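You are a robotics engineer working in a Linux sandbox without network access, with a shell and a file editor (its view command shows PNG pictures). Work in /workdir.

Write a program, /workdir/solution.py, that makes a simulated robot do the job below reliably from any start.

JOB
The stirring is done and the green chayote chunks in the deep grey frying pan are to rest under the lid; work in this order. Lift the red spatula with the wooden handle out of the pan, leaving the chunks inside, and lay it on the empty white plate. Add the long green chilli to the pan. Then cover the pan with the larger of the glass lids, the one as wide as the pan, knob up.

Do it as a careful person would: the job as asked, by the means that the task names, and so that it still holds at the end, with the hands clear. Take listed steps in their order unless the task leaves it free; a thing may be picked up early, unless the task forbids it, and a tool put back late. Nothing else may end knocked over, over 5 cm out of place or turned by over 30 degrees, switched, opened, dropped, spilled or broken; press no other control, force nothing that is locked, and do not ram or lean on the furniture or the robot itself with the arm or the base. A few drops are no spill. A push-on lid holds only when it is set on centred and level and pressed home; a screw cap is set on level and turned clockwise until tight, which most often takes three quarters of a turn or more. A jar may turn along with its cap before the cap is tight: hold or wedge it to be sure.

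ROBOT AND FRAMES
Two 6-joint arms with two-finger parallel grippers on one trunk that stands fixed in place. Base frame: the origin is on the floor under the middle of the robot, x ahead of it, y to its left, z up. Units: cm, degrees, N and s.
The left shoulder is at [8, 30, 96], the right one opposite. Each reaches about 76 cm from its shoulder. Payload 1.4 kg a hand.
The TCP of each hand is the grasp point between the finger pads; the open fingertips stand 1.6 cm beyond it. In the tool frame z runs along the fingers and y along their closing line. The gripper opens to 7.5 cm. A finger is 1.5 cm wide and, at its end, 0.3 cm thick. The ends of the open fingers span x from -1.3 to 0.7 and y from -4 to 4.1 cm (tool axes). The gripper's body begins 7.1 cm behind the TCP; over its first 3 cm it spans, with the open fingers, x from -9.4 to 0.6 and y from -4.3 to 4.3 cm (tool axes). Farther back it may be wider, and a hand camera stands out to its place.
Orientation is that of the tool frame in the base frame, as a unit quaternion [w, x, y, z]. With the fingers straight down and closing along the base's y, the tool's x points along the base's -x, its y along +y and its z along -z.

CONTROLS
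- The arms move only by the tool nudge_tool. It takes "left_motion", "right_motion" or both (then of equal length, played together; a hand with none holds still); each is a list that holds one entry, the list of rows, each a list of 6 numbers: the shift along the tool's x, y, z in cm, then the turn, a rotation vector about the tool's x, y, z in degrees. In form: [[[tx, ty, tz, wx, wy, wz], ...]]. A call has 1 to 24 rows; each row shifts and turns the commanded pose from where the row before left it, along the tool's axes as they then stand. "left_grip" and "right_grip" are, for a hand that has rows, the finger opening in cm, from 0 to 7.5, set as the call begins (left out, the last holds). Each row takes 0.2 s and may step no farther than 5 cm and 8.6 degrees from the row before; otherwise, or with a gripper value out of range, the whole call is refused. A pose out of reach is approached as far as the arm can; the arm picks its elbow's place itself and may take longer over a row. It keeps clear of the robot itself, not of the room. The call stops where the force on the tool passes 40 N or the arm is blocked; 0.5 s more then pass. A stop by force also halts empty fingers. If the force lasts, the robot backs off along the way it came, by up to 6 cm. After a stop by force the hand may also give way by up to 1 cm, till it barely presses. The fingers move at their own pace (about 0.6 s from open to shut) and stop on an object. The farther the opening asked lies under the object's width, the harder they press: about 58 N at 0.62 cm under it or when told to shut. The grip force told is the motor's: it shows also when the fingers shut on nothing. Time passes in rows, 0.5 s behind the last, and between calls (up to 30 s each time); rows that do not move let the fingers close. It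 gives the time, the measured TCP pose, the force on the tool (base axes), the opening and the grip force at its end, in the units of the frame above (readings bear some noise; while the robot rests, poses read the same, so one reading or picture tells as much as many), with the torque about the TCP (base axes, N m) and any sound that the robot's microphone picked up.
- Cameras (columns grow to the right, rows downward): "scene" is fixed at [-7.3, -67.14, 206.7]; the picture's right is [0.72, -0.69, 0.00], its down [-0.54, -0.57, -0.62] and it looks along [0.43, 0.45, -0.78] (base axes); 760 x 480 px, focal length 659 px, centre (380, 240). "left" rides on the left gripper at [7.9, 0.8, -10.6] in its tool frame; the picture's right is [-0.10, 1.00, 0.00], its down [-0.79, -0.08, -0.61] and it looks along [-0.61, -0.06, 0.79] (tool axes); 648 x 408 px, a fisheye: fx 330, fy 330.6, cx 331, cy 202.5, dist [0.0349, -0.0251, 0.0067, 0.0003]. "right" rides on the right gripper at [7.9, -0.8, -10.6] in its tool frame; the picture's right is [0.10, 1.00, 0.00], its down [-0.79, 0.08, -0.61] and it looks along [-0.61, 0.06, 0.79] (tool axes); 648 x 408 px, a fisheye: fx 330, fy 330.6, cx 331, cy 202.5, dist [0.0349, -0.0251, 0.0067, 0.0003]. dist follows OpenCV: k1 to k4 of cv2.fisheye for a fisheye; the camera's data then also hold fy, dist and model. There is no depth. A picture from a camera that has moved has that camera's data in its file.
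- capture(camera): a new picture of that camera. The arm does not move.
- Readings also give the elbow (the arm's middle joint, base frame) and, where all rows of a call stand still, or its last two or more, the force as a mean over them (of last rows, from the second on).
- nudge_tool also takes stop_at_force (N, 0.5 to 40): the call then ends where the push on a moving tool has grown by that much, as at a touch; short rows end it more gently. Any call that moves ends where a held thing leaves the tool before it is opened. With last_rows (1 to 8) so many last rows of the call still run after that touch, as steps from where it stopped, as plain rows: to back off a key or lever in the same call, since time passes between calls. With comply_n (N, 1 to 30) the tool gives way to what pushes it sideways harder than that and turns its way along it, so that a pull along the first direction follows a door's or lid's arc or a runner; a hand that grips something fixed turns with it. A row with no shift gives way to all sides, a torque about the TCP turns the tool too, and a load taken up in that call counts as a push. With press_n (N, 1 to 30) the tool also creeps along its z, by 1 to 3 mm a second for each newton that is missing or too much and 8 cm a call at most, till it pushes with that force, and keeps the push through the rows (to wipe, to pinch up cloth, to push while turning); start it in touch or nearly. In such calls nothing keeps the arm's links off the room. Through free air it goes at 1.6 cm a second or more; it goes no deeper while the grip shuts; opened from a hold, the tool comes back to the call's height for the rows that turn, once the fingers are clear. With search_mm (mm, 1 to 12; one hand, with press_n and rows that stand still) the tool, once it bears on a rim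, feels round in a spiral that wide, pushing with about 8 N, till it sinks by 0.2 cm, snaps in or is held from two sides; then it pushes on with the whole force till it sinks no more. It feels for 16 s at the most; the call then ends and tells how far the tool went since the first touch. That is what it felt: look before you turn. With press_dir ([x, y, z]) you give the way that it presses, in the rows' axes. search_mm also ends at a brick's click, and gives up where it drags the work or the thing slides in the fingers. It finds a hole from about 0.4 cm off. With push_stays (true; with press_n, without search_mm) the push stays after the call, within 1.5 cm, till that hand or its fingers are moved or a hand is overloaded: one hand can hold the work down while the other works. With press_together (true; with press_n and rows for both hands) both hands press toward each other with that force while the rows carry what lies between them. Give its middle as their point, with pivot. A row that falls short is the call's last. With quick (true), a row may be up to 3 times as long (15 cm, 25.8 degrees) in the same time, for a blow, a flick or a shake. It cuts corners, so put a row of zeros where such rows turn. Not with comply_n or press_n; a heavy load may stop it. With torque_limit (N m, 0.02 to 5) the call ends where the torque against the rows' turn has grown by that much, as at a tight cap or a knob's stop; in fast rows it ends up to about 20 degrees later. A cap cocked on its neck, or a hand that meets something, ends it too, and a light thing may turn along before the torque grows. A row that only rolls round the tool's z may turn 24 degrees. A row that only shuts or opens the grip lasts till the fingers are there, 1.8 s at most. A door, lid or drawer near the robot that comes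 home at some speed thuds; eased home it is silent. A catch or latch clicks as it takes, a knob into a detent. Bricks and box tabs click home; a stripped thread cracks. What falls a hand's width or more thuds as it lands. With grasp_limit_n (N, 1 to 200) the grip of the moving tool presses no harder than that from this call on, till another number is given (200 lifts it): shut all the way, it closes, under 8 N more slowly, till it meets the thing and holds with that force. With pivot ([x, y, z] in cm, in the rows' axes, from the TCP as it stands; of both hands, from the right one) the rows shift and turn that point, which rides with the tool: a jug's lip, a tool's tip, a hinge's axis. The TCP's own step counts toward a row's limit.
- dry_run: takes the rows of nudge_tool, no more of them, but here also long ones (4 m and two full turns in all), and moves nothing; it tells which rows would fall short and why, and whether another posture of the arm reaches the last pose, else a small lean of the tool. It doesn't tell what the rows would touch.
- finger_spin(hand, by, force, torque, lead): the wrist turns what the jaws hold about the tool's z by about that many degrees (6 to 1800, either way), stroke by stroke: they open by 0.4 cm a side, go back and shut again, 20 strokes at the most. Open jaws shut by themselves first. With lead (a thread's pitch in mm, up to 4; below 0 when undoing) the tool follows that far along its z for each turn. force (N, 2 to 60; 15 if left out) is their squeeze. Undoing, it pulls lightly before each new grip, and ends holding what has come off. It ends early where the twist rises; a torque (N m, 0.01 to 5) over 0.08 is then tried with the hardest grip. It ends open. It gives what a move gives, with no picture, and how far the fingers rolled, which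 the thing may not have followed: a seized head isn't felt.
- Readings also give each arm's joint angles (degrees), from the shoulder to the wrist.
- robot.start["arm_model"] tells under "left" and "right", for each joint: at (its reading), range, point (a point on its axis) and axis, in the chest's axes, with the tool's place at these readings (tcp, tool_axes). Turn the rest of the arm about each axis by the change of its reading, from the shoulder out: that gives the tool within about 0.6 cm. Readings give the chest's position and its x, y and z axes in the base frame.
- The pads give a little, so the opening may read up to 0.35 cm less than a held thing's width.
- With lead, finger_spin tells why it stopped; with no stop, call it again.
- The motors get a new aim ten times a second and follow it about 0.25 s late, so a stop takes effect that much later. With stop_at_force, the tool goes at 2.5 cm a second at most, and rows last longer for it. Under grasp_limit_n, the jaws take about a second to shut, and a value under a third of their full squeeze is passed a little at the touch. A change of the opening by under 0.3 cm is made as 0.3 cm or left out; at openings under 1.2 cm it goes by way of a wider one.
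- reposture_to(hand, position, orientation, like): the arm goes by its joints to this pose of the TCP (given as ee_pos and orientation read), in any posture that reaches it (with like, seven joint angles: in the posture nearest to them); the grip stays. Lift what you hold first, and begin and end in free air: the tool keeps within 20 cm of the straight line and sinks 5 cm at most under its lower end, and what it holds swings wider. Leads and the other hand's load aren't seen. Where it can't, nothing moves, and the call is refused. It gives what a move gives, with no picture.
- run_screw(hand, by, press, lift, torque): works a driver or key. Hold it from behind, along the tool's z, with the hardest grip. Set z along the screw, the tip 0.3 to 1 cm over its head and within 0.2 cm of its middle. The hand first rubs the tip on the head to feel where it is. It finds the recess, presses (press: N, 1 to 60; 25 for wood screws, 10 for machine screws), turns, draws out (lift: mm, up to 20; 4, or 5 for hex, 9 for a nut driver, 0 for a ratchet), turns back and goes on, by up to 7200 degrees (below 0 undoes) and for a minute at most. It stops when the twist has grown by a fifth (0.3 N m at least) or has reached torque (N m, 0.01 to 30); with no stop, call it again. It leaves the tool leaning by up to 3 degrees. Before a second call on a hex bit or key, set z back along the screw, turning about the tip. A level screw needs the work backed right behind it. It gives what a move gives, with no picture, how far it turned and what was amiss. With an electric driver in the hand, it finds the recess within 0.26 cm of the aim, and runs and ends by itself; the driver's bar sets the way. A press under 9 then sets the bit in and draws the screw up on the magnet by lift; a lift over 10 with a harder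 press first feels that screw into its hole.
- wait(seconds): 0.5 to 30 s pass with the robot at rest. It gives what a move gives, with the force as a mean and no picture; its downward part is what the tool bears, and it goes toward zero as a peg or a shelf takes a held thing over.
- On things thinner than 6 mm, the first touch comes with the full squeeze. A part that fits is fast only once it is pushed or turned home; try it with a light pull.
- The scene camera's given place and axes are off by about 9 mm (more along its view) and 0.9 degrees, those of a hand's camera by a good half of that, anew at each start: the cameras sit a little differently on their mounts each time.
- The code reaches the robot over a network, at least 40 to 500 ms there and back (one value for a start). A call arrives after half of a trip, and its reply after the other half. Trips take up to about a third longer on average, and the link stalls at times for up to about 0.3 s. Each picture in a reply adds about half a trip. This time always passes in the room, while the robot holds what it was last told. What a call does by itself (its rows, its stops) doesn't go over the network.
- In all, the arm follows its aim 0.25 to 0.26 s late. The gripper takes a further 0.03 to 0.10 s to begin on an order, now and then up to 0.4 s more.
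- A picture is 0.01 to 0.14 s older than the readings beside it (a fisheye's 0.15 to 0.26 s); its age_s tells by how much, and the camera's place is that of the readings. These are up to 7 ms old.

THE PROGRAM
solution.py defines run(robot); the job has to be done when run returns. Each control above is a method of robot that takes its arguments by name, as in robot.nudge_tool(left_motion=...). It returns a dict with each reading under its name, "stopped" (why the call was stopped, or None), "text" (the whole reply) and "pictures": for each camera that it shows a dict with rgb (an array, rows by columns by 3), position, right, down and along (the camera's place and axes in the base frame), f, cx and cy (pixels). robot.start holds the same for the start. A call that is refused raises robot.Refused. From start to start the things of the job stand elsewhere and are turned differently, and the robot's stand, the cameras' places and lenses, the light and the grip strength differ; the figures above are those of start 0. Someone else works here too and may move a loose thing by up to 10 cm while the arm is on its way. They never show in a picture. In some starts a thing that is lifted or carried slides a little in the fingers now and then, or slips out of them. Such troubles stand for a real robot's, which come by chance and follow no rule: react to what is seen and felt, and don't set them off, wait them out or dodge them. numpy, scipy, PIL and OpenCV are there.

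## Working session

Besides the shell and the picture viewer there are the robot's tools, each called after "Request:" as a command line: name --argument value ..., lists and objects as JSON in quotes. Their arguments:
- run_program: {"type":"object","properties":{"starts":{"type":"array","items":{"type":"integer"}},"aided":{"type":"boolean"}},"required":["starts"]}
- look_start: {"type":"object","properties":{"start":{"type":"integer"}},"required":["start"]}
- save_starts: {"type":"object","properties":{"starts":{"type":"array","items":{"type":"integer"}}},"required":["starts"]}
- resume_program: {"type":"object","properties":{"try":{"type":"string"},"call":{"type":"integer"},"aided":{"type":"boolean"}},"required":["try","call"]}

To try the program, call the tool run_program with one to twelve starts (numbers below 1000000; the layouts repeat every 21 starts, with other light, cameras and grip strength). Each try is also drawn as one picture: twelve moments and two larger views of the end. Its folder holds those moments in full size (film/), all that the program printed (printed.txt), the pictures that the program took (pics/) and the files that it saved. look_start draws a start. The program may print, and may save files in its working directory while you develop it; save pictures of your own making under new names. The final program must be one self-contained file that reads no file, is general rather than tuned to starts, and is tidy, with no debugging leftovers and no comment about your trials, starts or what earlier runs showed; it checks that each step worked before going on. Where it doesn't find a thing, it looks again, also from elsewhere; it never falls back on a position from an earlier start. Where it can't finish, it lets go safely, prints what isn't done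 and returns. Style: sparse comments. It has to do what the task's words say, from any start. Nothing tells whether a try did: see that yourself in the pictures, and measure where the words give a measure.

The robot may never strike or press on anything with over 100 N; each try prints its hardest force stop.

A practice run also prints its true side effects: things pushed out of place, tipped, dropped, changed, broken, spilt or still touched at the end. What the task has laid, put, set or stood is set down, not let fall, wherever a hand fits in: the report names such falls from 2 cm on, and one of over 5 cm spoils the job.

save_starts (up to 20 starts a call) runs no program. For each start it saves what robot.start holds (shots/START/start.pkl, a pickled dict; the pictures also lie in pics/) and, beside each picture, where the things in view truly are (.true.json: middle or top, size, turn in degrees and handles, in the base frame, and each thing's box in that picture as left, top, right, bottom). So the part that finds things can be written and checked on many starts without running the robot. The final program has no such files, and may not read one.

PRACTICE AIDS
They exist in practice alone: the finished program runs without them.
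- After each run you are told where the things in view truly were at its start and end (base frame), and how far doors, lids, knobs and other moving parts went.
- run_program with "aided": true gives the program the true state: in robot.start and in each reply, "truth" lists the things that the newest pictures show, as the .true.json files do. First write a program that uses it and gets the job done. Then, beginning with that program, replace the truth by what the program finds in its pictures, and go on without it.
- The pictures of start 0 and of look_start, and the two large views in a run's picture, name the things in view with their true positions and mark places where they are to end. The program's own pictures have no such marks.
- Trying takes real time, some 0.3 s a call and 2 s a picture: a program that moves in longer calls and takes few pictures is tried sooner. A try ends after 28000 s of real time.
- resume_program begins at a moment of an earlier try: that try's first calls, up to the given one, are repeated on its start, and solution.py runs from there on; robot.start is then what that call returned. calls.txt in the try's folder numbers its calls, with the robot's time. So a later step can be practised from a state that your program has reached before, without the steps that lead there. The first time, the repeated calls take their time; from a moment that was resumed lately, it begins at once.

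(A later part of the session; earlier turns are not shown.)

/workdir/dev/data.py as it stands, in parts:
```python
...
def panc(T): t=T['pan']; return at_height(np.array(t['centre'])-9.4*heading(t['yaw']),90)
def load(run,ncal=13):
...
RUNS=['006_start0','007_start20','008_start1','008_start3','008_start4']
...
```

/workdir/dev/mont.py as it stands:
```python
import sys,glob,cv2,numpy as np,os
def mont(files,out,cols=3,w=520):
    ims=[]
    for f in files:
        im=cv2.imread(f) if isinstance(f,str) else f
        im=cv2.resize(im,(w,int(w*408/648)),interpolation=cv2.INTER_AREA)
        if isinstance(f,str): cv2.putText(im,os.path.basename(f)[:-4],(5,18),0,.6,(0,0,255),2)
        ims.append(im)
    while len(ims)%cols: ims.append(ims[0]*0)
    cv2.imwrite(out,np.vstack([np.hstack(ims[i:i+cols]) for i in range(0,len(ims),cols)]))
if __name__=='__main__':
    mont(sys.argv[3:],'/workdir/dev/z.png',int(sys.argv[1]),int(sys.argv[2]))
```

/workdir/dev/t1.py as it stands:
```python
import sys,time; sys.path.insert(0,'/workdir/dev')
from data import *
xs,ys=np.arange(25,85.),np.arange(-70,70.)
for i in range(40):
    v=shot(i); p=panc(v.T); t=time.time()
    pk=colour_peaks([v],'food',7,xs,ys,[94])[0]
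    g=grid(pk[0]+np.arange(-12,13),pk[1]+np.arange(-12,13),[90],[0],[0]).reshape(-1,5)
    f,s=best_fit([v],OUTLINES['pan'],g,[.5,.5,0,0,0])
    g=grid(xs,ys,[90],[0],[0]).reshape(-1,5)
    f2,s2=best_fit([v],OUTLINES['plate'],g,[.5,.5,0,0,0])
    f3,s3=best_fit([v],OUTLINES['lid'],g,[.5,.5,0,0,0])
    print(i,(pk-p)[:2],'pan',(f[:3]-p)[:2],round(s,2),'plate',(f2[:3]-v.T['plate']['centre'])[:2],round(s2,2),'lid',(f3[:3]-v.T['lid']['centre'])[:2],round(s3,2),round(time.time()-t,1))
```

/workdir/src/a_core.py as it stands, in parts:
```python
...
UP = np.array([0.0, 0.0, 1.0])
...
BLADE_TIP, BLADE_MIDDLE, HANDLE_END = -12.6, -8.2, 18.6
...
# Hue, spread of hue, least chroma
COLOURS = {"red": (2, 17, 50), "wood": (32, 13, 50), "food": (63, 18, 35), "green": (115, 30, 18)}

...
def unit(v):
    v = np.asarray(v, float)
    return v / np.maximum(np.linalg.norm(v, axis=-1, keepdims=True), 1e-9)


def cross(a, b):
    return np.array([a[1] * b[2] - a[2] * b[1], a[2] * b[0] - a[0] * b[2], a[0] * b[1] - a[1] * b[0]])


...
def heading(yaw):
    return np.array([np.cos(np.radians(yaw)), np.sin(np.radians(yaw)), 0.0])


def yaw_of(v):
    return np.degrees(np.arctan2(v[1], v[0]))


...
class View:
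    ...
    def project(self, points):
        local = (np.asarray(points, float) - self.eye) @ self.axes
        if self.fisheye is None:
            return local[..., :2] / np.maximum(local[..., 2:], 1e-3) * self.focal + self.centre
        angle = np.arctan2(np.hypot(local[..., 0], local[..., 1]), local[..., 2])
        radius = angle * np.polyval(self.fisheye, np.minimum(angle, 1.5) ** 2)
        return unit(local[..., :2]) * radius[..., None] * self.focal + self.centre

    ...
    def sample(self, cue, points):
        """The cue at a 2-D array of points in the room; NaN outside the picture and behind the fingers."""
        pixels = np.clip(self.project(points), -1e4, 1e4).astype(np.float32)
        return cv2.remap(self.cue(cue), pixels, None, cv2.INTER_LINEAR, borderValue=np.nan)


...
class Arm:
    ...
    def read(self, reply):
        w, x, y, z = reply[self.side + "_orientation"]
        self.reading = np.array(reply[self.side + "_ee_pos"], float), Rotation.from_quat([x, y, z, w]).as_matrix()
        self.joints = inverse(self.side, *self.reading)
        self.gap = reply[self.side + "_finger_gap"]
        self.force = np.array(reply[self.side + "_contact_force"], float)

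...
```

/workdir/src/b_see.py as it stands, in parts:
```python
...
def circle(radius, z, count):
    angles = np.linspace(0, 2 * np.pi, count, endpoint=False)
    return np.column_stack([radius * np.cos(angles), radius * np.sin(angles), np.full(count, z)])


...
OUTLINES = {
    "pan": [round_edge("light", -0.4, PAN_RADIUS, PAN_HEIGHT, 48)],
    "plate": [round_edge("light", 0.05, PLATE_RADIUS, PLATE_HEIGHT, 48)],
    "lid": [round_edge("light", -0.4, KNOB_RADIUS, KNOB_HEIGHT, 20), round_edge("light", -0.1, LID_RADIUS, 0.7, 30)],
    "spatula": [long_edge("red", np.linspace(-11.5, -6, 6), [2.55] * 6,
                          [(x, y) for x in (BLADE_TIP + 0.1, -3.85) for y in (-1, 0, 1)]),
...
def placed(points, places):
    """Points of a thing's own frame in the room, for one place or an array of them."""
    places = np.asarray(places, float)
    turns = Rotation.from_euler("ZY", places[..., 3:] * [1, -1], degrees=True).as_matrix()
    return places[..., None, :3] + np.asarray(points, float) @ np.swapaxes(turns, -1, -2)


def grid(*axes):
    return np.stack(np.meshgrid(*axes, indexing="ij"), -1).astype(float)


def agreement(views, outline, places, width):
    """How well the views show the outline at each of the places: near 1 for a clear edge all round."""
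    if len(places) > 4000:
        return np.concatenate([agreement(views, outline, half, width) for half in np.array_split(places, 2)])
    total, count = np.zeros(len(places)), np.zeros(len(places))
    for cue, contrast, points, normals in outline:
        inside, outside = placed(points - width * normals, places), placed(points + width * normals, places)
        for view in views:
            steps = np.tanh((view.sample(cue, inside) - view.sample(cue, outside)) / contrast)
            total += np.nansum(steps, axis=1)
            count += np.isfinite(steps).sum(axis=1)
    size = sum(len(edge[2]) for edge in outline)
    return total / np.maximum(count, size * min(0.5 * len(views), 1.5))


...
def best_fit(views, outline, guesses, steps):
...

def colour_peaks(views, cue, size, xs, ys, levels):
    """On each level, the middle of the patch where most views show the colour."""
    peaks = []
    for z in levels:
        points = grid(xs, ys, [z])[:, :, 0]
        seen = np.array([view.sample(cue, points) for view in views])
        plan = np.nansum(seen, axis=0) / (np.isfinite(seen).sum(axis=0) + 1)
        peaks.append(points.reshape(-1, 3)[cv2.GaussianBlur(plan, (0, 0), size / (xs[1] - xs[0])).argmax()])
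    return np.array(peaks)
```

```bash
cd /workdir && python - <<'EOF'
s=open('src/b_see.py').read()
s=s.replace('''            steps = np.tanh((view.sample(cue, inside) - view.sample(cue, outside)) / contrast)
''','''            inner = view.sample(cue, inside)
            steps = np.tanh((inner - view.sample(cue, outside)) / contrast)
            if cue == "light":
                # A thing has much the same shade all along its edge.
                shade = np.nansum(inner, axis=1) / np.maximum(np.isfinite(inner).sum(axis=1), 1)
                steps /= 1 + ((inner - shade[:, None]) / (0.1 + abs(contrast))) ** 2
''')
s=s.replace('''def colour_peaks(views, cue, size, xs, ys, levels):
    """On each level, the middle of the patch where most views show the colour."""''','''def colour_peaks(views, colours, size, xs, ys, levels):
    """On each level, the middle of the patch where the views show most of the colours, by their weights."""''')
s=s.replace("seen = np.array([view.sample(cue, points) for view in views])","seen = np.array([sum(weight * view.sample(cue, points) for cue, weight in colours.items()) for view in views])")
open('src/b_see.py','w').write(s)
s=open('src/a_core.py').read()
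s=s.replace('"food": (63, 18, 35)','"food": (60, 16, 30)')
open('src/a_core.py','w').write(s)
EOF
sed -i "s/colour_peaks(\[v\],'food'/colour_peaks([v],{'food':1,'red':1,'wood':-.5}/" dev/t1.py; python dev/t1.py
```

```text
0 [-2.   -1.01] pan [-2.81  0.81] 0.36 plate [-2.91  0.6 ] 0.5 lid [-2.81  0.87] 0.38 0.2
1 [ 2.   -1.01] pan [-0.49 -5.45] 0.19 plate [ 0.14 -0.01] 0.97 lid [  0.38 -26.44] 0.27 0.2
2 [ 2.   -1.01] pan [-0.75 -0.32] 0.36 plate [-0.54 -0.16] 0.59 lid [-0.62  0.2 ] 0.37 0.2
3 [4.   0.99] pan [-0.06  1.06] 0.27 plate [0.59 0.89] 0.9 lid [-0.5   0.82] 0.31 0.2
4 [ 3.   -1.01] pan [0.38 0.93] 0.25 plate [0.3  0.64] 0.68 lid [2.25 0.12] 0.34 0.2
5 [1.   0.99] pan [-1.87  1.87] 0.22 plate [-1.19  1.2 ] 0.96 lid [ -0.25 -24.12] 0.24 0.2
6 [ 1.   -3.01] pan [-0.25 -1.63] 0.34 plate [-0.76 -2.14] 0.74 lid [ 0.25 -1.81] 0.38 0.2
7 [-1.    0.99] pan [-2.56  2.43] 0.26 plate [-2.14  1.67] 0.86 lid [-3.06  2.38] 0.28 0.2
8 [ 2.   -1.01] pan [0.   0.68] 0.41 plate [-0.23  0.3 ] 0.86 lid [0.25 0.19] 0.38 0.2
9 [ 2.   -4.01] pan [ 0.07 -9.38] 0.15 plate [ 0.24 -2.2 ] 0.7 lid [-0.5  -5.31] 0.31 0.2
10 [ 0.   -3.01] pan [-2.87 -2.13] 0.35 plate [-2.61 -2.9 ] 0.61 lid [ -8.87 -38.69] 0.37 0.2
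11 [ 3.   -2.01] pan [ 1.   -0.44] 0.41 plate [ 0.73 -0.98] 0.99 lid [ 1.19 -1.12] 0.26 0.2
12 [2.   0.99] pan [0.44 1.31] 0.34 plate [-0.02  1.02] 0.48 lid [0.87 1.06] 0.29 0.2
13 [ 3.   -2.01] pan [ 1.32 -6.26] 0.2 plate [ 0.9 -1.1] 0.93 lid [ 1.62 -1.5 ] 0.32 0.2
14 [ 2.   -1.01] pan [-1.31 -0.07] 0.36 plate [-0.95 -0.38] 0.59 lid [-2.    0.75] 0.4 0.2
15 [ 4.   -0.01] pan [1.5  1.87] 0.33 plate [2.02 0.75] 0.95 lid [2.44 3.62] 0.34 0.2
16 [ 1.   -1.01] pan [-1.93  0.43] 0.21 plate [-2.74 -0.26] 0.64 lid [-0.31  0.5 ] 0.33 0.2
17 [5.   0.99] pan [3.07 2.18] 0.39 plate [2.5  1.49] 0.98 lid [3.75 2.5 ] 0.37 0.3
18 [ 4.   -1.01] pan [ 0.69 -0.44] 0.44 plate [ 1.44 -0.23] 0.49 lid [0.69 1.25] 0.34 0.3
19 [ 1.   -0.01] pan [-0.94  1.3 ] 0.28 plate [-0.38  0.32] 0.95 lid [-10.94  -0.69] 0.22 0.2
20 [ 2.   -3.01] pan [ 0.   -1.69] 0.29 plate [22.73 23.12] 0.36 lid [ 0.06 -2.81] 0.34 0.2
21 [ 2.   -3.01] pan [ 0.81 -2.76] 0.25 plate [ 0.34 -1.27] 0.8 lid [ 0.44 -3.63] 0.37 0.2
22 [ 2.   -1.01] pan [0.44 0.18] 0.2 plate [ 1.08 -0.2 ] 0.91 lid [ 0.25 -0.  ] 0.33 0.3
23 [ 3.   -2.01] pan [ 1.06 -0.26] 0.41 plate [ 0.21 -0.54] 0.98 lid [ 1.62 -1.19] 0.49 0.2
24 [ 2.   -1.01] pan [0.82 0.68] 0.43 plate [0.96 0.33] 0.85 lid [0.69 0.38] 0.37 0.2
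25 [3.   0.99] pan [1.88 2.3 ] 0.26 plate [0.55 2.83] 0.52 lid [0.94 1.69] 0.45 0.2
26 [ 3.   -2.01] pan [2.88 1.12] 0.22 plate [ 0.5  -1.23] 0.58 lid [ -5.87 -37.31] 0.34 0.2
27 [ 1.   -1.01] pan [-1.25 -0.69] 0.19 plate [-0.77  0.36] 0.85 lid [-1.25 -1.57] 0.39 0.2
28 [ 0.   -1.01] pan [-2.25  0.3 ] 0.36 plate [-1.27 -0.27] 1.0 lid [-2.88 -0.44] 0.26 0.2
29 [ 1.   -2.01] pan [ 0.   -0.01] 0.4 plate [ 9.08 88.67] 0.33 lid [-0.56 -0.38] 0.38 0.2
30 [ 2.   -0.01] pan [-1.5   0.24] 0.34 plate [ 2.05 68.8 ] 0.5 lid [-0.87  0.88] 0.39 0.2
31 [ 1.   -2.01] pan [-0.56 -0.82] 0.3 plate [-0.3 -0.9] 0.96 lid [-0.56 -2.25] 0.3 0.2
32 [ 1.   -4.01] pan [-1.31 -7.32] 0.19 plate [-0.58 -1.24] 0.77 lid [-1.88 -4.38] 0.36 0.2
33 [ 2.   -0.01] pan [ 0.94 -0.01] 0.23 plate [0.79 0.96] 0.46 lid [0.81 1.56] 0.34 0.2
34 [ 3.   -0.01] pan [ 3.   -2.94] 0.18 plate [0.59 0.59] 0.88 lid [1.12 0.81] 0.25 0.2
35 [1.   2.99] pan [-0.43  3.68] 0.25 plate [-0.89  2.13] 0.78 lid [-0.19  5.38] 0.35 0.2
36 [ 3.   -1.01] pan [1.25 0.74] 0.43 plate [1.39 0.31] 0.99 lid [1.06 0.38] 0.38 0.2
37 [ 0.   -4.01] pan [-1.5  -1.82] 0.23 plate [-1.49 -2.64] 0.99 lid [-1.19 -2.75] 0.31 0.2
38 [1.   1.99] pan [-0.75  2.93] 0.32 plate [-0.13 80.55] 0.49 lid [-1.25  2.62] 0.44 0.2
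39 [ 2.   -4.01] pan [-1.06 -1.95] 0.57 plate [-0.5  -2.85] 0.63 lid [-1.38 -0.75] 0.35 0.2
```

```bash
cd /workdir && cat >> src/b_see.py <<'EOF'


def find(name, views, around, span, levels):
    """The best place for the thing within span of a point and near one of the levels, and its agreement."""
    xs, ys = (np.arange(middle - span, middle + span + 0.5) for middle in around[:2])
    steps = [0.5, 0.5, 0.5 if len(levels) > 1 else 0, 0, 0]
    if name in ("spatula", "chilli"):
        colour, size, middle, turns, pitches = {
            "spatula": ("red", 2, BLADE_MIDDLE, range(0, 360, 3), range(-10, 41, 5)),
            "chilli": ("green", 1.5, 0, range(0, 360, 8), range(-15, 16, 15))}[name]
        peaks = colour_peaks(views, {colour: 1}, size, xs, ys, levels)
        guesses = np.concatenate([grid(*peak[:, None], turns, pitches).reshape(-1, 5) for peak in peaks])
        guesses[:, :3] = placed([[-middle, 0, 0]], guesses)[:, 0]
        steps[3:] = turns.step, turns.step
    else:
        guesses = grid(xs, ys, levels, [0], [0]).reshape(-1, 5)
    return best_fit(views, OUTLINES[name], guesses, steps)
EOF
cat >> dev/data.py <<'EOF'
def true(T,name):
    if name=='pan': return np.r_[panc(T),T['pan']['yaw'],0]
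    t=T[name]; c=np.array(t['centre'])
    if name in('plate','lid'): return np.r_[c[:2],t['foot_top_z'][0],0,0]
    if name=='spatula':
        d=unit(np.array(t['handles'][0])-c); return np.r_[c-3*d,yaw_of(d),np.degrees(np.arcsin(d[2]))]
    return np.r_[c+heading(t['yaw']),t['yaw'],0]
def err(f,T,name):
    e=f-true(T,name); e[3]=(e[3]+180)%360-180; return e
EOF
cat > dev/t2.py <<'EOF'
import sys,time; sys.path.insert(0,'/workdir/dev')
from data import *
for r in RUNS:
    V,A=load(r); H=[v for v in V if v.arm]; T=V[0].T; p=panc(T); print(r)
    def go(name,vs,*a):
        t=time.time(); f,s=find(name,[H[i] for i in vs],*a); print('  ',name,list(vs) if len(vs)<5 else len(vs),err(f,T,name),round(s,2),round(time.time()-t,1))
    go('pan',range(13),p+[2.3,1.4,0],8,np.arange(84.3,96))
    go('pan',[7,12],p+[2.3,1.4,0],8,np.arange(84.3,96))
    go('pan',[0,5],p+[2.3,1.4,0],8,np.arange(84.3,96))
    go('spatula',range(13),p,20,np.arange(90.3,99))
    go('spatula',[7,12],p,20,np.arange(90.3,99))
    go('chilli',range(13),p,50,np.arange(90.3,99))
    go('chilli',[7,12],p,50,np.arange(90.3,99))
    go('plate',[12,13],p,60,[90])
    go('plate',[13],p,60,[90])
    go('lid',[5,6],p,60,[90,91])
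    go('lid',[6],p,60,[90])
EOF
python dev/t2.py
```

```text
006_start0
   pan 13 [  0.11   0.28   0.05 -35.     0.  ] 0.42 0.9
   pan [7, 12] [  0.11   0.33  -0.01 -35.     0.  ] 0.57 0.1
   pan [0, 5] [  0.73  -0.6   -1.26 -35.     0.  ] 0.54 0.1
   spatula 13 [-0.08  0.11  0.19  0.31  1.02] 0.8 2.8
   spatula [7, 12] [-0.05  0.05  0.24 -0.08 -0.37] 0.89 0.5
   chilli 13 [-0.19  0.13  0.27  0.96  6.  ] 0.64 0.8
   chilli [7, 12] [-0.25  0.2   0.58  0.    2.92] 0.89 0.2
   plate [12, 13] [ 0.27 -0.27  0.    0.    0.  ] 0.85 0.4
   plate [13] [ 0.33 -0.39  0.    0.    0.  ] 0.78 0.2
   lid [5, 6] [ 1.06  0.69 -1.12  0.    0.  ] 0.47 0.8
   lid [6] [ 0.25 -0.37  0.    0.    0.  ] 0.43 0.3
007_start20
   pan 13 [  0.3    0.28  -0.01 -35.     0.  ] 0.4 0.7
   pan [7, 12] [  0.23   0.21  -0.01 -35.     0.  ] 0.59 0.1
   pan [0, 5] [  0.92  -0.54  -1.27 -35.     0.  ] 0.53 0.1
   spatula 13 [ 0.05 -0.01  0.22  0.28  1.46] 0.77 2.9
   spatula [7, 12] [-0.37 -0.2   1.25 -0.11  1.04] 0.88 0.5
   chilli 13 [-0.32  0.07  0.39  0.    7.96] 0.58 0.9
   chilli [7, 12] [-0.56  0.26  1.32  0.    2.96] 0.89 0.2
   plate [12, 13] [-0.03 -0.32  0.    0.    0.  ] 0.72 0.4
   plate [13] [-0.09 -0.38  0.    0.    0.  ] 0.74 0.2
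   lid [5, 6] [-0.63  0.32  1.75  0.    0.  ] 0.57 0.8
   lid [6] [ 0.49 -0.3   0.    0.    0.  ] 0.45 0.2
008_start1
   pan 13 [  0.36   0.03  -0.01 -35.     0.  ] 0.41 0.7
   pan [7, 12] [  0.3    0.09  -0.02 -35.     0.  ] 0.56 0.1
   pan [0, 5] [  0.42  -0.1   -0.14 -35.     0.  ] 0.51 0.1
   spatula 13 [ 0.2  -0.01 -0.07  0.28 -0.4 ] 0.67 2.9
   spatula [7, 12] [ 0.13 -0.01  0.37 -0.83 -1.9 ] 0.88 0.5
   chilli 13 [0.06 0.01 0.27 0.96 6.92] 0.63 0.9
   chilli [7, 12] [ -1.19   1.01   5.51  -5.04 -19.08] 0.89 0.1
   plate [12, 13] [ 0.2  -0.44  0.    0.    0.  ] 0.65 0.3
   plate [13] [ 0.13 -0.5   0.    0.    0.  ] 0.57 0.2
   lid [5, 6] [ 0.18 -0.49 -0.37  0.    0.  ] 0.48 0.8
   lid [6] [-0.13  0.01  0.    0.    0.  ] 0.45 0.2
008_start3
   pan 13 [  0.3    0.02   0.17 -35.     0.  ] 0.39 0.6
   pan [7, 12] [  0.67   0.09  -0.14 -35.     0.  ] 0.52 0.1
   pan [0, 5] [  0.92  -0.73  -0.89 -35.     0.  ] 0.53 0.1
   spatula 13 [ 0.24 -0.06  0.26  1.06  0.88] 0.69 2.5
   spatula [7, 12] [ 0.63 -0.02 -0.49  0.67  0.02] 0.8 0.5
   chilli 13 [ 0.31 -0.18  0.26  2.    9.96] 0.48 0.8
   chilli [7, 12] [ 0.31 -0.62 -1.48  2.96 10.92] 0.8 0.1
   plate [12, 13] [ 0.46 -0.67  0.    0.    0.  ] 0.74 0.3
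   plate [13] [ 0.33 -0.54  0.    0.    0.  ] 0.67 0.2
   lid [5, 6] [ 1.37  0.51 -1.19  0.    0.  ] 0.48 0.7
   lid [6] [ 0.56 -0.37  0.    0.    0.  ] 0.42 0.2
008_start4
   pan 13 [  0.42   0.15  -0.14 -35.     0.  ] 0.43 0.7
   pan [7, 12] [  0.36   0.03  -0.08 -35.     0.  ] 0.58 0.1
   pan [0, 5] [  0.36   0.15  -0.14 -35.     0.  ] 0.54 0.1
   spatula 13 [0.26 0.05 0.06 0.67 0.74] 0.79 2.7
   spatula [7, 12] [ 0.63  0.05 -0.82 -0.47 -1.15] 0.87 0.5
   chilli 13 [0.12 0.01 0.08 0.   5.  ] 0.53 0.8
   chilli [7, 12] [ 0.56 -0.61 -1.6   0.96 10.88] 0.84 0.1
   plate [12, 13] [ 0.11 -0.6   0.    0.    0.  ] 0.75 0.3
   plate [13] [ 0.05 -0.48  0.    0.    0.  ] 0.7 0.2
   lid [5, 6] [ 0.12 -0.18 -0.19  0.    0.  ] 0.44 0.7
   lid [6] [ 0.19 -0.24  0.    0.    0.  ] 0.42 0.2
```

```bash
cd /workdir && grep RES runs/008_start[14]/dbg.txt; cat > dev/t3.py <<'EOF'
import sys,time; sys.path.insert(0,'/workdir/dev')
from data import *
ims=[]
def polar(v,c,z,r0,r1,n=120):
    a,r=np.meshgrid(np.radians(np.arange(0,360,1)),np.linspace(r0,r1,n)); P=np.stack([c[0]+r*np.cos(a),c[1]+r*np.sin(a),a*0+z],-1)
    im=cv2.remap(v.rgb,v.project(P).astype(np.float32),None,1)[...,::-1].copy(); im[n//2,::3]=(255,0,0); return im
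rows=[]
for r in RUNS[2:]:
    V,A=load(r); H=[v for v in V if v.arm]; T=V[0].T; p=panc(T); l=true(T,'lid')
    L=[v for v in H[14:] if v.cam=='left'][2:5]
    rows.append(np.hstack([polar(H[i],p,97.8,12.5,16.5) for i in (0,5,7,12)]))
    rows.append(np.hstack([polar(v,l,90.7,12.3,16.3) for v in (H[5],H[6],H[12],L[0])]))
    k=[]
    for v in [H[5],H[6],H[12]]+L:
        c=l[:3]+6.6*UP; z=unit(c-v.eye); x=unit(cross(z,UP)); y=cross(z,x); a,b=np.meshgrid(np.linspace(-4,4,240),np.linspace(-4,4,240))
        im=cv2.remap(v.rgb,v.project(c+a[...,None]*x+b[...,None]*y).astype(np.float32),None,1)[...,::-1].copy()
        for (R,h),col in (((2.25,6.6),(255,0,0)),((2.25,7.0),(0,255,0))):
          Q=l[:3]+circle(R,h,30)-v.eye; Q=Q/(Q@z)[:,None]*np.linalg.norm(c-v.eye)
          for q in Q: cv2.circle(im,(int(120+30*q@x),int(120+30*q@y)),1,col,-1)
        k.append(im)
    rows.append(np.hstack(k))
cv2.imwrite('dev/z.png',np.vstack(rows))
EOF
python dev/t3.py
```

```text
runs/008_start1/dbg.txt:RES [-0.1  -0.11 11.3 ] 0 [97.5, 105.1]
runs/008_start1/dbg.txt:RES [ 0.09  0.06 11.2 ] 0 [97.5, 104.9]
runs/008_start1/dbg.txt:RES [-0.01  0.06 11.2 ] 0 [97.5, 104.9]
runs/008_start1/dbg.txt:RES [-0.01  0.06 11.2 ] 0 [97.5, 104.9]
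runs/008_start4/dbg.txt:RES [ 0.   -0.11 11.2 ] 0 [97.5, 105.0]
runs/008_start4/dbg.txt:RES [-0.01 -0.04 11.3 ] 0 [97.5, 105.1]
runs/008_start4/dbg.txt:RES [-0.01  0.06 11.2 ] 0 [97.5, 104.9]
runs/008_start4/dbg.txt:RES [-0.11 -0.04 11.3 ] 0 [97.5, 105.0]
```

View /workdir/dev/z.png

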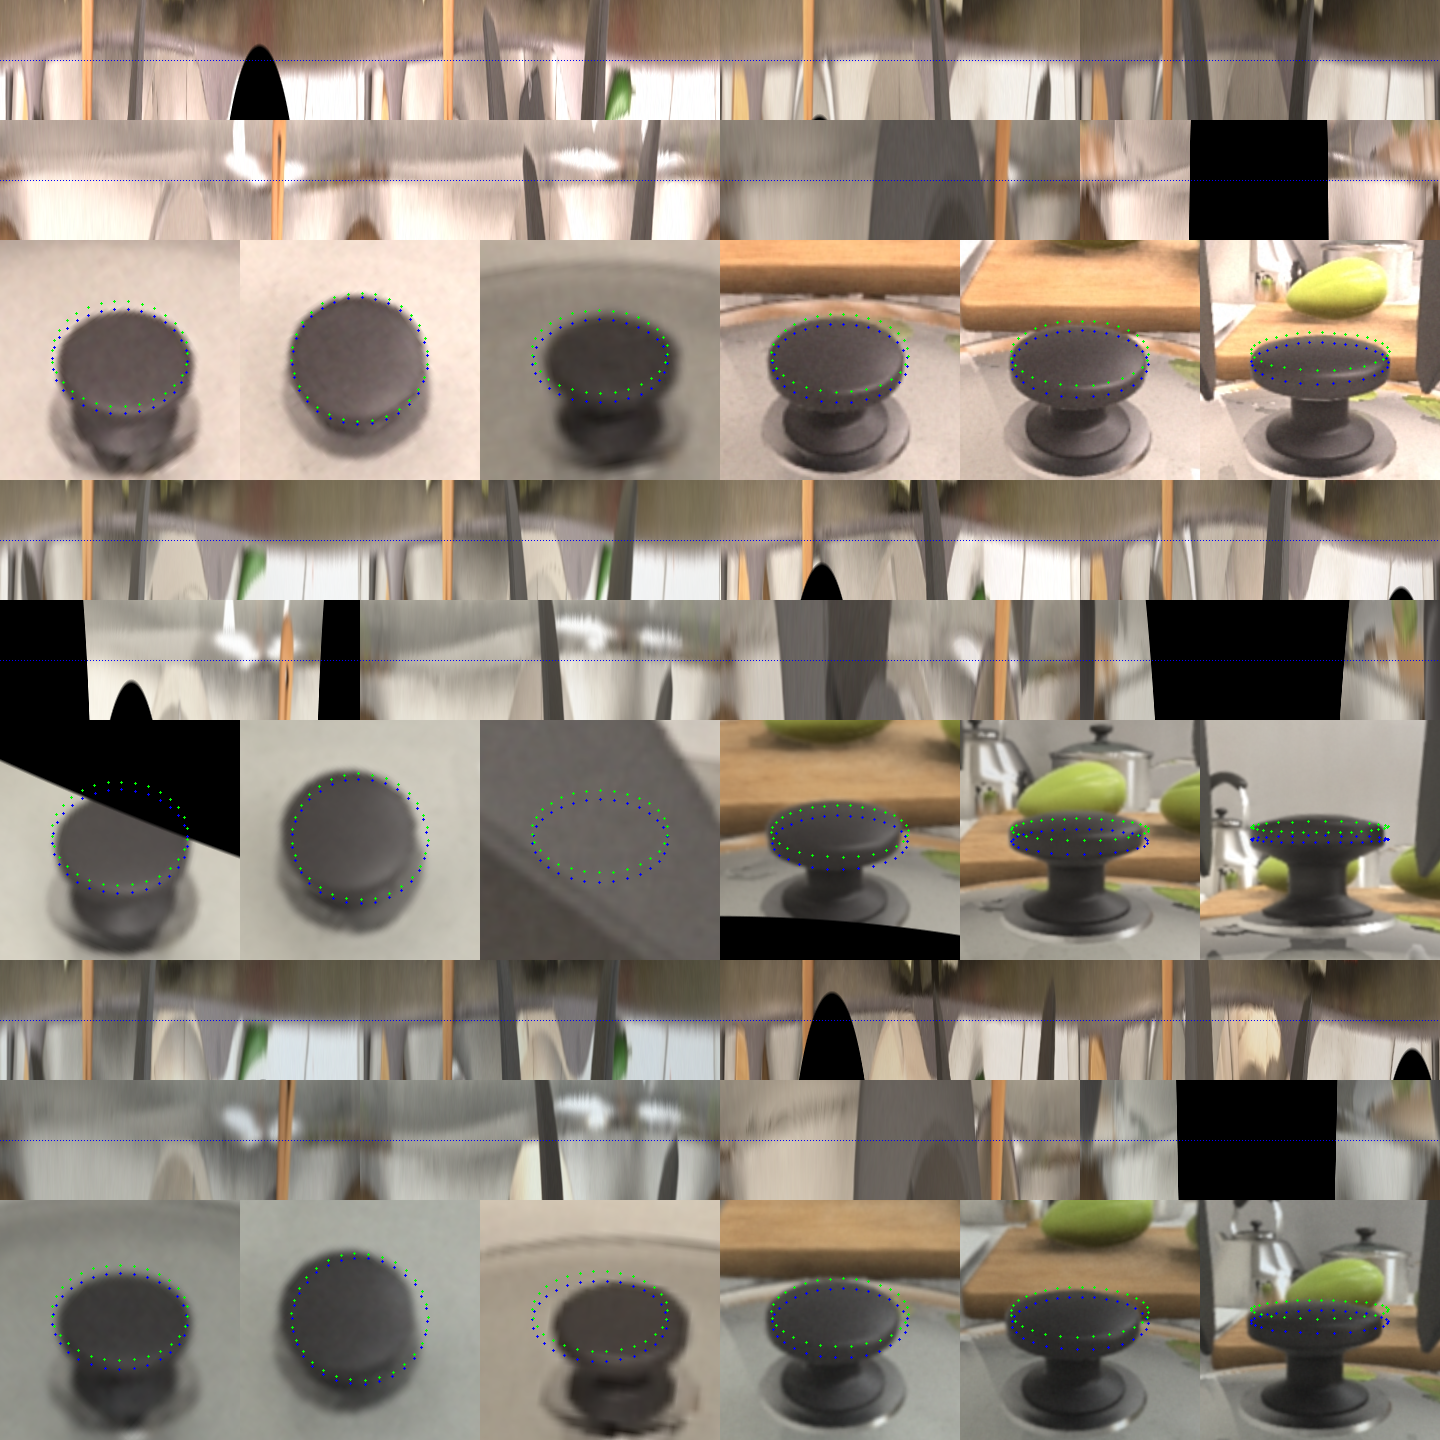

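```bash
cd /workdir && for s in 3 4; do echo == $s; awk '/^lid /{f=1} f{print; n++} n>42{exit}' runs/008_start$s/dbg.txt | grep -v 'capture left $' | cut -c1-190; done; echo; awk '/^spatula /{f=1} /^lid /{exit} f{print}' runs/008_start3/dbg.txt | grep -v 'capture [a-z]* $' | cut -c1-170
```

```text
== 3
lid 56
  #125 t204.9 l8 [53.63, 30.0, 105.52] F [-3  0  1] g 7.51 0 
  #128 t208.5 l4 [57.64, 29.8, 100.12] F [-4  0  0] g 7.51 0 
  #131 t212.3 l5 [58.89, 29.92, 96.93] F [-4  0  1] g 7.51 0 
  #132 t213.4 l1 [58.88, 29.93, 96.51] F [-6  0  0] g 7.51 0 
at [59.01 30.07 96.55]
  #135 t217.7 l6 [58.89, 29.92, 96.53] F [-3  1  1] g 4.5 58 
  #138 t221.3 l4 [58.22, 29.96, 96.62] F [-5  0 -4] g 4.5 58  | lid [58.3, 30.0, 93.7] y-90 t0 z90.0
  #139 t223.1 l5 [57.11, 29.95, 96.78] F [-5  0 -9] g 4.5 58  | lid [57.1, 30.0, 93.7] y-90 t0 z90.0
  #140 t225.3 l8 [58.34, 29.99, 106.57] F [ 0 -1 -1] g 0.0 44 stopped in row 5 (left hand): the held thing left the tool; the commanded pose is now the measured one  | lid [56.7, 30.0, 93.7]
  #143 t231.7 l18 [58.0, -2.91, 107.78] F [-8  5 -5] g 0.0 45 
  #144 t233.0 l2 [58.03, -3.08, 104.61] F [12 -8  5] g 0.0 45 
  #145 t234.1 l1 [58.09, -3.09, 104.98] F [ 0  1 -1] g 0.0 44 
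  #146 t235.1 l1 [58.05, -3.11, 105.81] F [ 8 -4  4] g 0.0 45 
at [ 58.07  -3.02 105.84] [ 58.    -2.99 103.8 ]
  #150 capture right 
  #151 capture scene 
  #152 capture scene 
OFF (0, 0) [-1.37 33.02  0.  ]
  #153 t244.1 l24 [54.81, -11.5, 101.08] F [-3  3  0] g 0.0 44 left hand out of reach, approached as far as the arm can: row 17 (row 17: the arm would meet the other arm; short by 0.6 cm and
  #154 t245.2 l24 [54.8, -11.52, 101.05] F [ 0 -1  1] g 0.0 44 left hand out of reach, approached as far as the arm can: row 1 (row 1: the arm would meet the other arm; short by 3.4 cm and 5
  #155 t246.3 l24 [54.8, -11.52, 101.04] F [0 0 2] g 0.0 44 left hand out of reach, approached as far as the arm can: row 1 (row 1: the arm would meet the other arm; short by 3.5 cm and 5.0 
  #156 t247.3 l24 [54.79, -11.53, 101.03] F [1 0 1] g 0.0 44 left hand out of reach, approached as far as the arm can: row 1 (row 1: the arm would meet the other arm; short by 3.7 cm and 5.0
  #157 t248.4 l1 [54.78, -11.52, 101.02] F [2 0 1] g 0.0 44 
  #159 capture right 
  #160 t252.9 l5 [54.8, -11.54, 101.09] F [-2  2  1] g 7.45 0 
  #161 capture scene 
RES [-1.3  32.99  3.7 ] 0 [90.0, 97.4]
  #162 t257.9 l18 [56.49, 29.36, 96.77] F [-1 -1  0] g 7.45 0  | chilli [51.8, 4.4, 92.8] y-14 t65 z90.8 | pan [64.5, 6.4, 95.1] y18 t0 z90.0 | lid [56.7, 30.3, 93.7] y-90 t0 z90.0
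  #163 t259.0 l1 [56.46, 29.73, 96.62] F [-3 -1  0] g 7.45 0 
  #164 t261.4 l6 [56.56, 30.31, 96.43] F [ 0 -1  1] g 4.52 58  | lid [56.5, 30.3, 93.7] y-90 t0 z90.0
  #165 t267.1 l24 [55.28, 11.32, 96.21] F [-9  7 -9] g 4.39 51  | chilli [52.7, -15.7, 92.8] y15 t62 z90.7 | pan [63.1, -8.1, 95.1] y45 t0 z90.0 | lid [54.7, 11.8, 93.9] y-90 t1 z89.9
  #166 t270.4 l12 [56.49, 2.13, 98.4] F [-17  16 -13] g 4.39 51  | spatula [60.0, -48.2, 92.6] y130 t2 z91.8 | plate [57.5, -45.6, 91.0] y22 t0 z90.0 | chilli [55.1, -24.2, 92.8] y24 t62 z90
  #167 t272.7 l7 [57.34, -1.13, 100.89] F [ 4  2 -5] g 4.39 50  | spatula [59.4, -50.3, 92.6] y120 t2 z91.8 | plate [57.5, -47.3, 91.0] y12 t0 z90.0 | chilli [55.7, -26.3, 92.8] y30 t61 z90.
  #168 t275.1 l5 [57.34, -4.05, 103.14] F [ 7 -1 -6] g 4.07 57  | lid [56.5, -2.0, 100.0] y-100 t31 z88.2
  #169 t276.5 l3 [58.13, -5.81, 115.19] F [ 2 -1  2] g 0.0 44 stopped in row 3 (left hand): the held thing left the tool; the commanded pose is now the measured one  | lid [55.6, 1.7, 93.7] 
  #170 capture scene 
== 4
lid 44
  #125 t168.8 l6 [48.76, 34.3, 105.45] F [-1 -1  1] g 7.5 0 
  #128 t171.6 l4 [52.84, 34.8, 100.67] F [-3  0  0] g 7.5 0 
  #131 t174.7 l6 [53.89, 34.91, 97.07] F [0 0 3] g 7.5 0 
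at [53.94 35.06 96.82]
  #134 t177.9 l6 [53.91, 34.95, 97.04] F [-1  0  2] g 4.48 53 
  #137 t180.8 l4 [53.44, 34.97, 97.14] F [ 0  0 -2] g 4.48 53  | lid [53.5, 34.9, 93.7] y-90 t0 z90.0
  #138 t182.5 l5 [51.96, 34.55, 97.7] F [-10  -1 -11] g 4.48 53  | lid [51.8, 34.6, 94.2] y-90 t2 z89.8
  #139 t184.7 l8 [51.52, 34.51, 105.46] F [ 5  1 -7] g 4.48 53  | lid [51.6, 34.5, 101.9] y-91 t1 z97.8
  #140 t186.0 l3 [51.53, 34.56, 106.62] F [ 8  1 -4] g 4.48 53  | lid [51.7, 34.5, 103.0] y-91 t2 z98.6
  #141 t187.1 l2 [51.57, 34.51, 107.17] F [ 4  0 -6] g 4.48 53  | lid [51.8, 34.5, 103.6] y-91 t3 z98.9
  #142 t187.9 l1 [51.78, 34.54, 107.67] F [ 7  0 -4] g 4.48 53  | lid [52.0, 34.6, 104.1] y-91 t5 z99.2
  #145 t193.5 l18 [52.63, 2.09, 108.52] F [ 5 -3 -3] g 4.48 53  | lid [53.1, 1.8, 104.8] y-127 t6 z99.4
  #146 t194.7 l3 [53.0, 1.83, 105.56] F [ 9 -5 -2] g 4.48 53  | lid [53.3, 1.7, 101.8] y-127 t2 z97.3
  #147 t195.5 l1 [52.97, 1.85, 105.58] F [ 3 -2 -7] g 4.48 53 
  #148 t196.3 l1 [52.94, 1.91, 105.59] F [ 1  0 -8] g 4.48 53 
  #149 t197.1 l1 [52.86, 1.93, 105.78] F [ 9 -5 -4] g 4.48 52  | lid [53.1, 1.8, 101.9] y-127 t2 z97.5
at [ 53.06   1.98 105.49] [ 53.     2.01 103.8 ]
  #153 capture right 
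  #154 capture scene 
  #155 capture scene 
OFF (0, 0) [ 0.04 -0.18  0.  ]
  #156 t200.9 l1 [52.57, 2.2, 106.05] F [ 9 -4 -2] g 4.48 53  | lid [52.8, 1.9, 102.2] y-128 t3 z97.7
  #157 t202.1 l3 [52.7, 2.08, 105.38] F [ 8 -5 -1] g 4.48 53  | lid [52.9, 1.9, 101.6] y-128 t2 z97.3
  #158 t203.3 l3 [52.84, 2.02, 105.04] F [ 1  1 -6] g 4.48 53  | chilli [48.6, 1.3, 92.3] y55 t135 z89.6 | lid [53.0, 1.9, 101.3] y-128 t1 z97.5
  #159 t204.6 l3 [52.87, 1.97, 104.92] F [ 5 -3  0] g 4.48 53  | lid [53.0, 1.9, 101.2] y-128 t0 z97.5
  #160 t206.6 l7 [52.8, 1.96, 104.76] F [-1  1 -3] g 4.48 53 
  #162 capture right 
  #163 t210.1 l5 [52.83, 2.01, 104.76] F [1 0 1] g 7.48 0 
  #164 capture scene 
RES [ 0.   -0.11 11.2 ] 0 [97.5, 105.0]
  #165 t211.3 l2 [52.74, 1.94, 104.86] F [-5  4 -3] g 7.48 0 
  #166 t212.2 l1 [52.75, 1.79, 104.56] F [-9  6 -5] g 7.48 0 
  #167 t214.2 l6 [52.82, 1.9, 104.6] F [-3  2  0] g 4.48 53 
  #168 t215.4 l3 [52.82, 1.93, 104.65] F [-6  4 -6] g 4.48 53 
  #169 t216.6 l3 [52.78, 2.0, 104.7] F [-5  3 -7] g 4.48 53 
  #170 t217.8 l3 [52.8, 2.05, 104.74] F [-4  2 -8] g 4.48 53 

spatula [57.87 -2.65 96.58] -22
  #50 t91.5 r11 [54.16, -6.53, 104.68] F [2 0 1] g 5.0 0 
  #53 t95.2 r4 [56.98, -5.48, 99.2] F [-3 -2  1] g 5.0 0 
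  #56 t98.9 r5 [58.35, -3.12, 95.79] F [-6 -3 -1] g 5.0 0 
at [57.82 -2.73 96.41]
  #59 t106.2 r8 [58.5, -2.92, 95.43] F [2 0 0] g 1.22 10  | spatula [57.8, 0.3, 96.9] y-88 t13 z93.1
  #62 t109.7 r4 [57.72, -3.2, 96.21] F [-2  0 -4] g 1.22 10  | spatula [57.0, 0.0, 97.5] y-88 t12 z94.0
  #63 t112.2 r8 [53.31, -5.65, 103.74] F [5 2 0] g 1.22 10  | spatula [52.5, -2.2, 105.2] y-88 t13 z101.5
  #64 t113.9 r4 [53.3, -5.79, 103.8] F [5 3 1] g 1.06 26  | spatula [52.5, -2.4, 105.2] y-88 t13 z101.5
inhand [-2.89  0.12  1.2 ] [-0.89 -0.02  0.45]
lay -35 [ 57.31 -40.57  92.37] [-9.97 49.8  47.77 60.54 99.36 19.82]
  #70 t123.8 r24 [53.0, -34.67, 102.78] F [-11   2  -6] g 1.04 28  | spatula [55.9, -35.2, 103.9] y166 t15 z102.3
  #71 t125.7 r5 [53.14, -40.02, 103.14] F [2 0 1] g 1.04 28  | spatula [55.7, -41.8, 103.8] y147 t16 z101.8
  #72 t127.5 r5 [56.98, -40.5, 95.2] F [-7  0 -2] g 1.04 28  | spatula [59.4, -42.5, 95.7] y145 t16 z93.1
  #78 t133.3 r3 [57.49, -40.38, 93.69] F [ 3 -1  3] g 1.04 28  | spatula [60.0, -42.3, 94.3] y145 t16 z91.8
  #79 t134.8 r3 [57.43, -40.32, 92.6] F [ 1 -1  1] g 1.04 28  | spatula [60.0, -42.3, 93.2] y145 t16 z90.7
  #80 t136.0 r2 [57.51, -40.35, 92.38] F [ 2 -1  3] g 1.04 28  | spatula [60.0, -42.3, 93.0] y145 t16 z90.8
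  #81 t137.3 r2 [57.49, -40.3, 92.04] F [ 5 -1  3] g 1.04 29  | spatula [60.0, -42.3, 92.8] y145 t15 z91.2
  #82 t138.4 r1 [57.49, -40.34, 91.97] F [ 3 -1  4] g 1.04 28  | spatula [60.0, -42.3, 92.7] y145 t14 z91.2
  #83 t140.4 r5 [57.75, -40.18, 91.91] F [1 0 2] g 4.54 0  | spatula [60.1, -42.1, 92.6] y145 t2 z91.8
  #84 t142.6 r6 [54.42, -40.11, 100.5] F [-2  2 -2] g 4.54 0 
  #87 t148.4 r15 [51.2, -24.9, 106.46] F [ 6 -1  2] g 4.54 0 
chilli 22
  #91 t155.3 r18 [51.73, -23.04, 102.94] F [-4  0 -3] g 4.25 0 
  #94 t159.0 r5 [55.13, -22.08, 94.99] F [4 0 3] g 4.25 0 
  #97 t162.7 r5 [55.11, -22.15, 91.64] F [0 0 2] g 4.25 0 
  #98 t163.8 r1 [55.12, -22.14, 91.6] F [3 0 5] g 4.25 0 
  #99 t164.9 r1 [55.12, -22.14, 91.59] F [-1 -1  3] g 4.25 0 
  #100 t166.0 r1 [55.11, -22.14, 91.59] F [1 0 3] g 4.25 0 
at [ 54.95 -22.    91.99]
  #103 t171.7 r7 [55.25, -22.29, 91.42] F [-1  0  4] g 1.57 12  | chilli [55.1, -22.0, 91.1] y-1 t3 z89.8
  #106 t176.1 r8 [53.18, -22.99, 99.14] F [-7 -2 -6] g 1.57 12  | chilli [52.9, -22.5, 98.7] y-1 t5 z97.1
chilli in 34
  #109 t180.5 r8 [52.78, -6.4, 102.88] F [-6 -3 -3] g 1.57 12  | chilli [52.4, -5.8, 102.7] y26 t13 z100.5
  #110 wait   | chilli [52.4, -5.8, 102.5] y26 t13 z100.3
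  #112 t184.6 r7 [54.75, -5.43, 97.88] F [-2 -1 -1] g 1.57 12  | chilli [54.4, -4.8, 97.8] y26 t14 z95.5
  #113 t186.2 r3 [54.98, -5.43, 96.38] F [5 2 3] g 1.57 13  | chilli [54.6, -4.8, 96.2] y26 t14 z94.0
  #114 t187.5 r2 [54.85, -5.46, 95.74] F [1 1 1] g 1.57 12  | chilli [54.6, -4.8, 95.6] y26 t14 z93.4
  #115 t188.8 r2 [54.92, -5.47, 94.88] F [10  5  4] g 1.55 11  | chilli [54.6, -4.7, 94.9] y24 t12 z93.4
  #117 t191.4 r5 [54.81, -5.47, 94.42] F [4 2 1] g 3.46 0  | chilli [54.2, -3.5, 93.1] y5 t64 z91.0
  #118 t193.4 r6 [51.89, -6.91, 103.83] F [4 3 2] g 3.46 0  | chilli [54.2, -3.5, 93.0] y2 t68 z90.9
  #121 t200.0 r19 [40.66, -10.28, 115.44] F [1 2 3] g 3.46 0  | bit [51.3, -7.5, 90.6] y171 t0 z90.5
```

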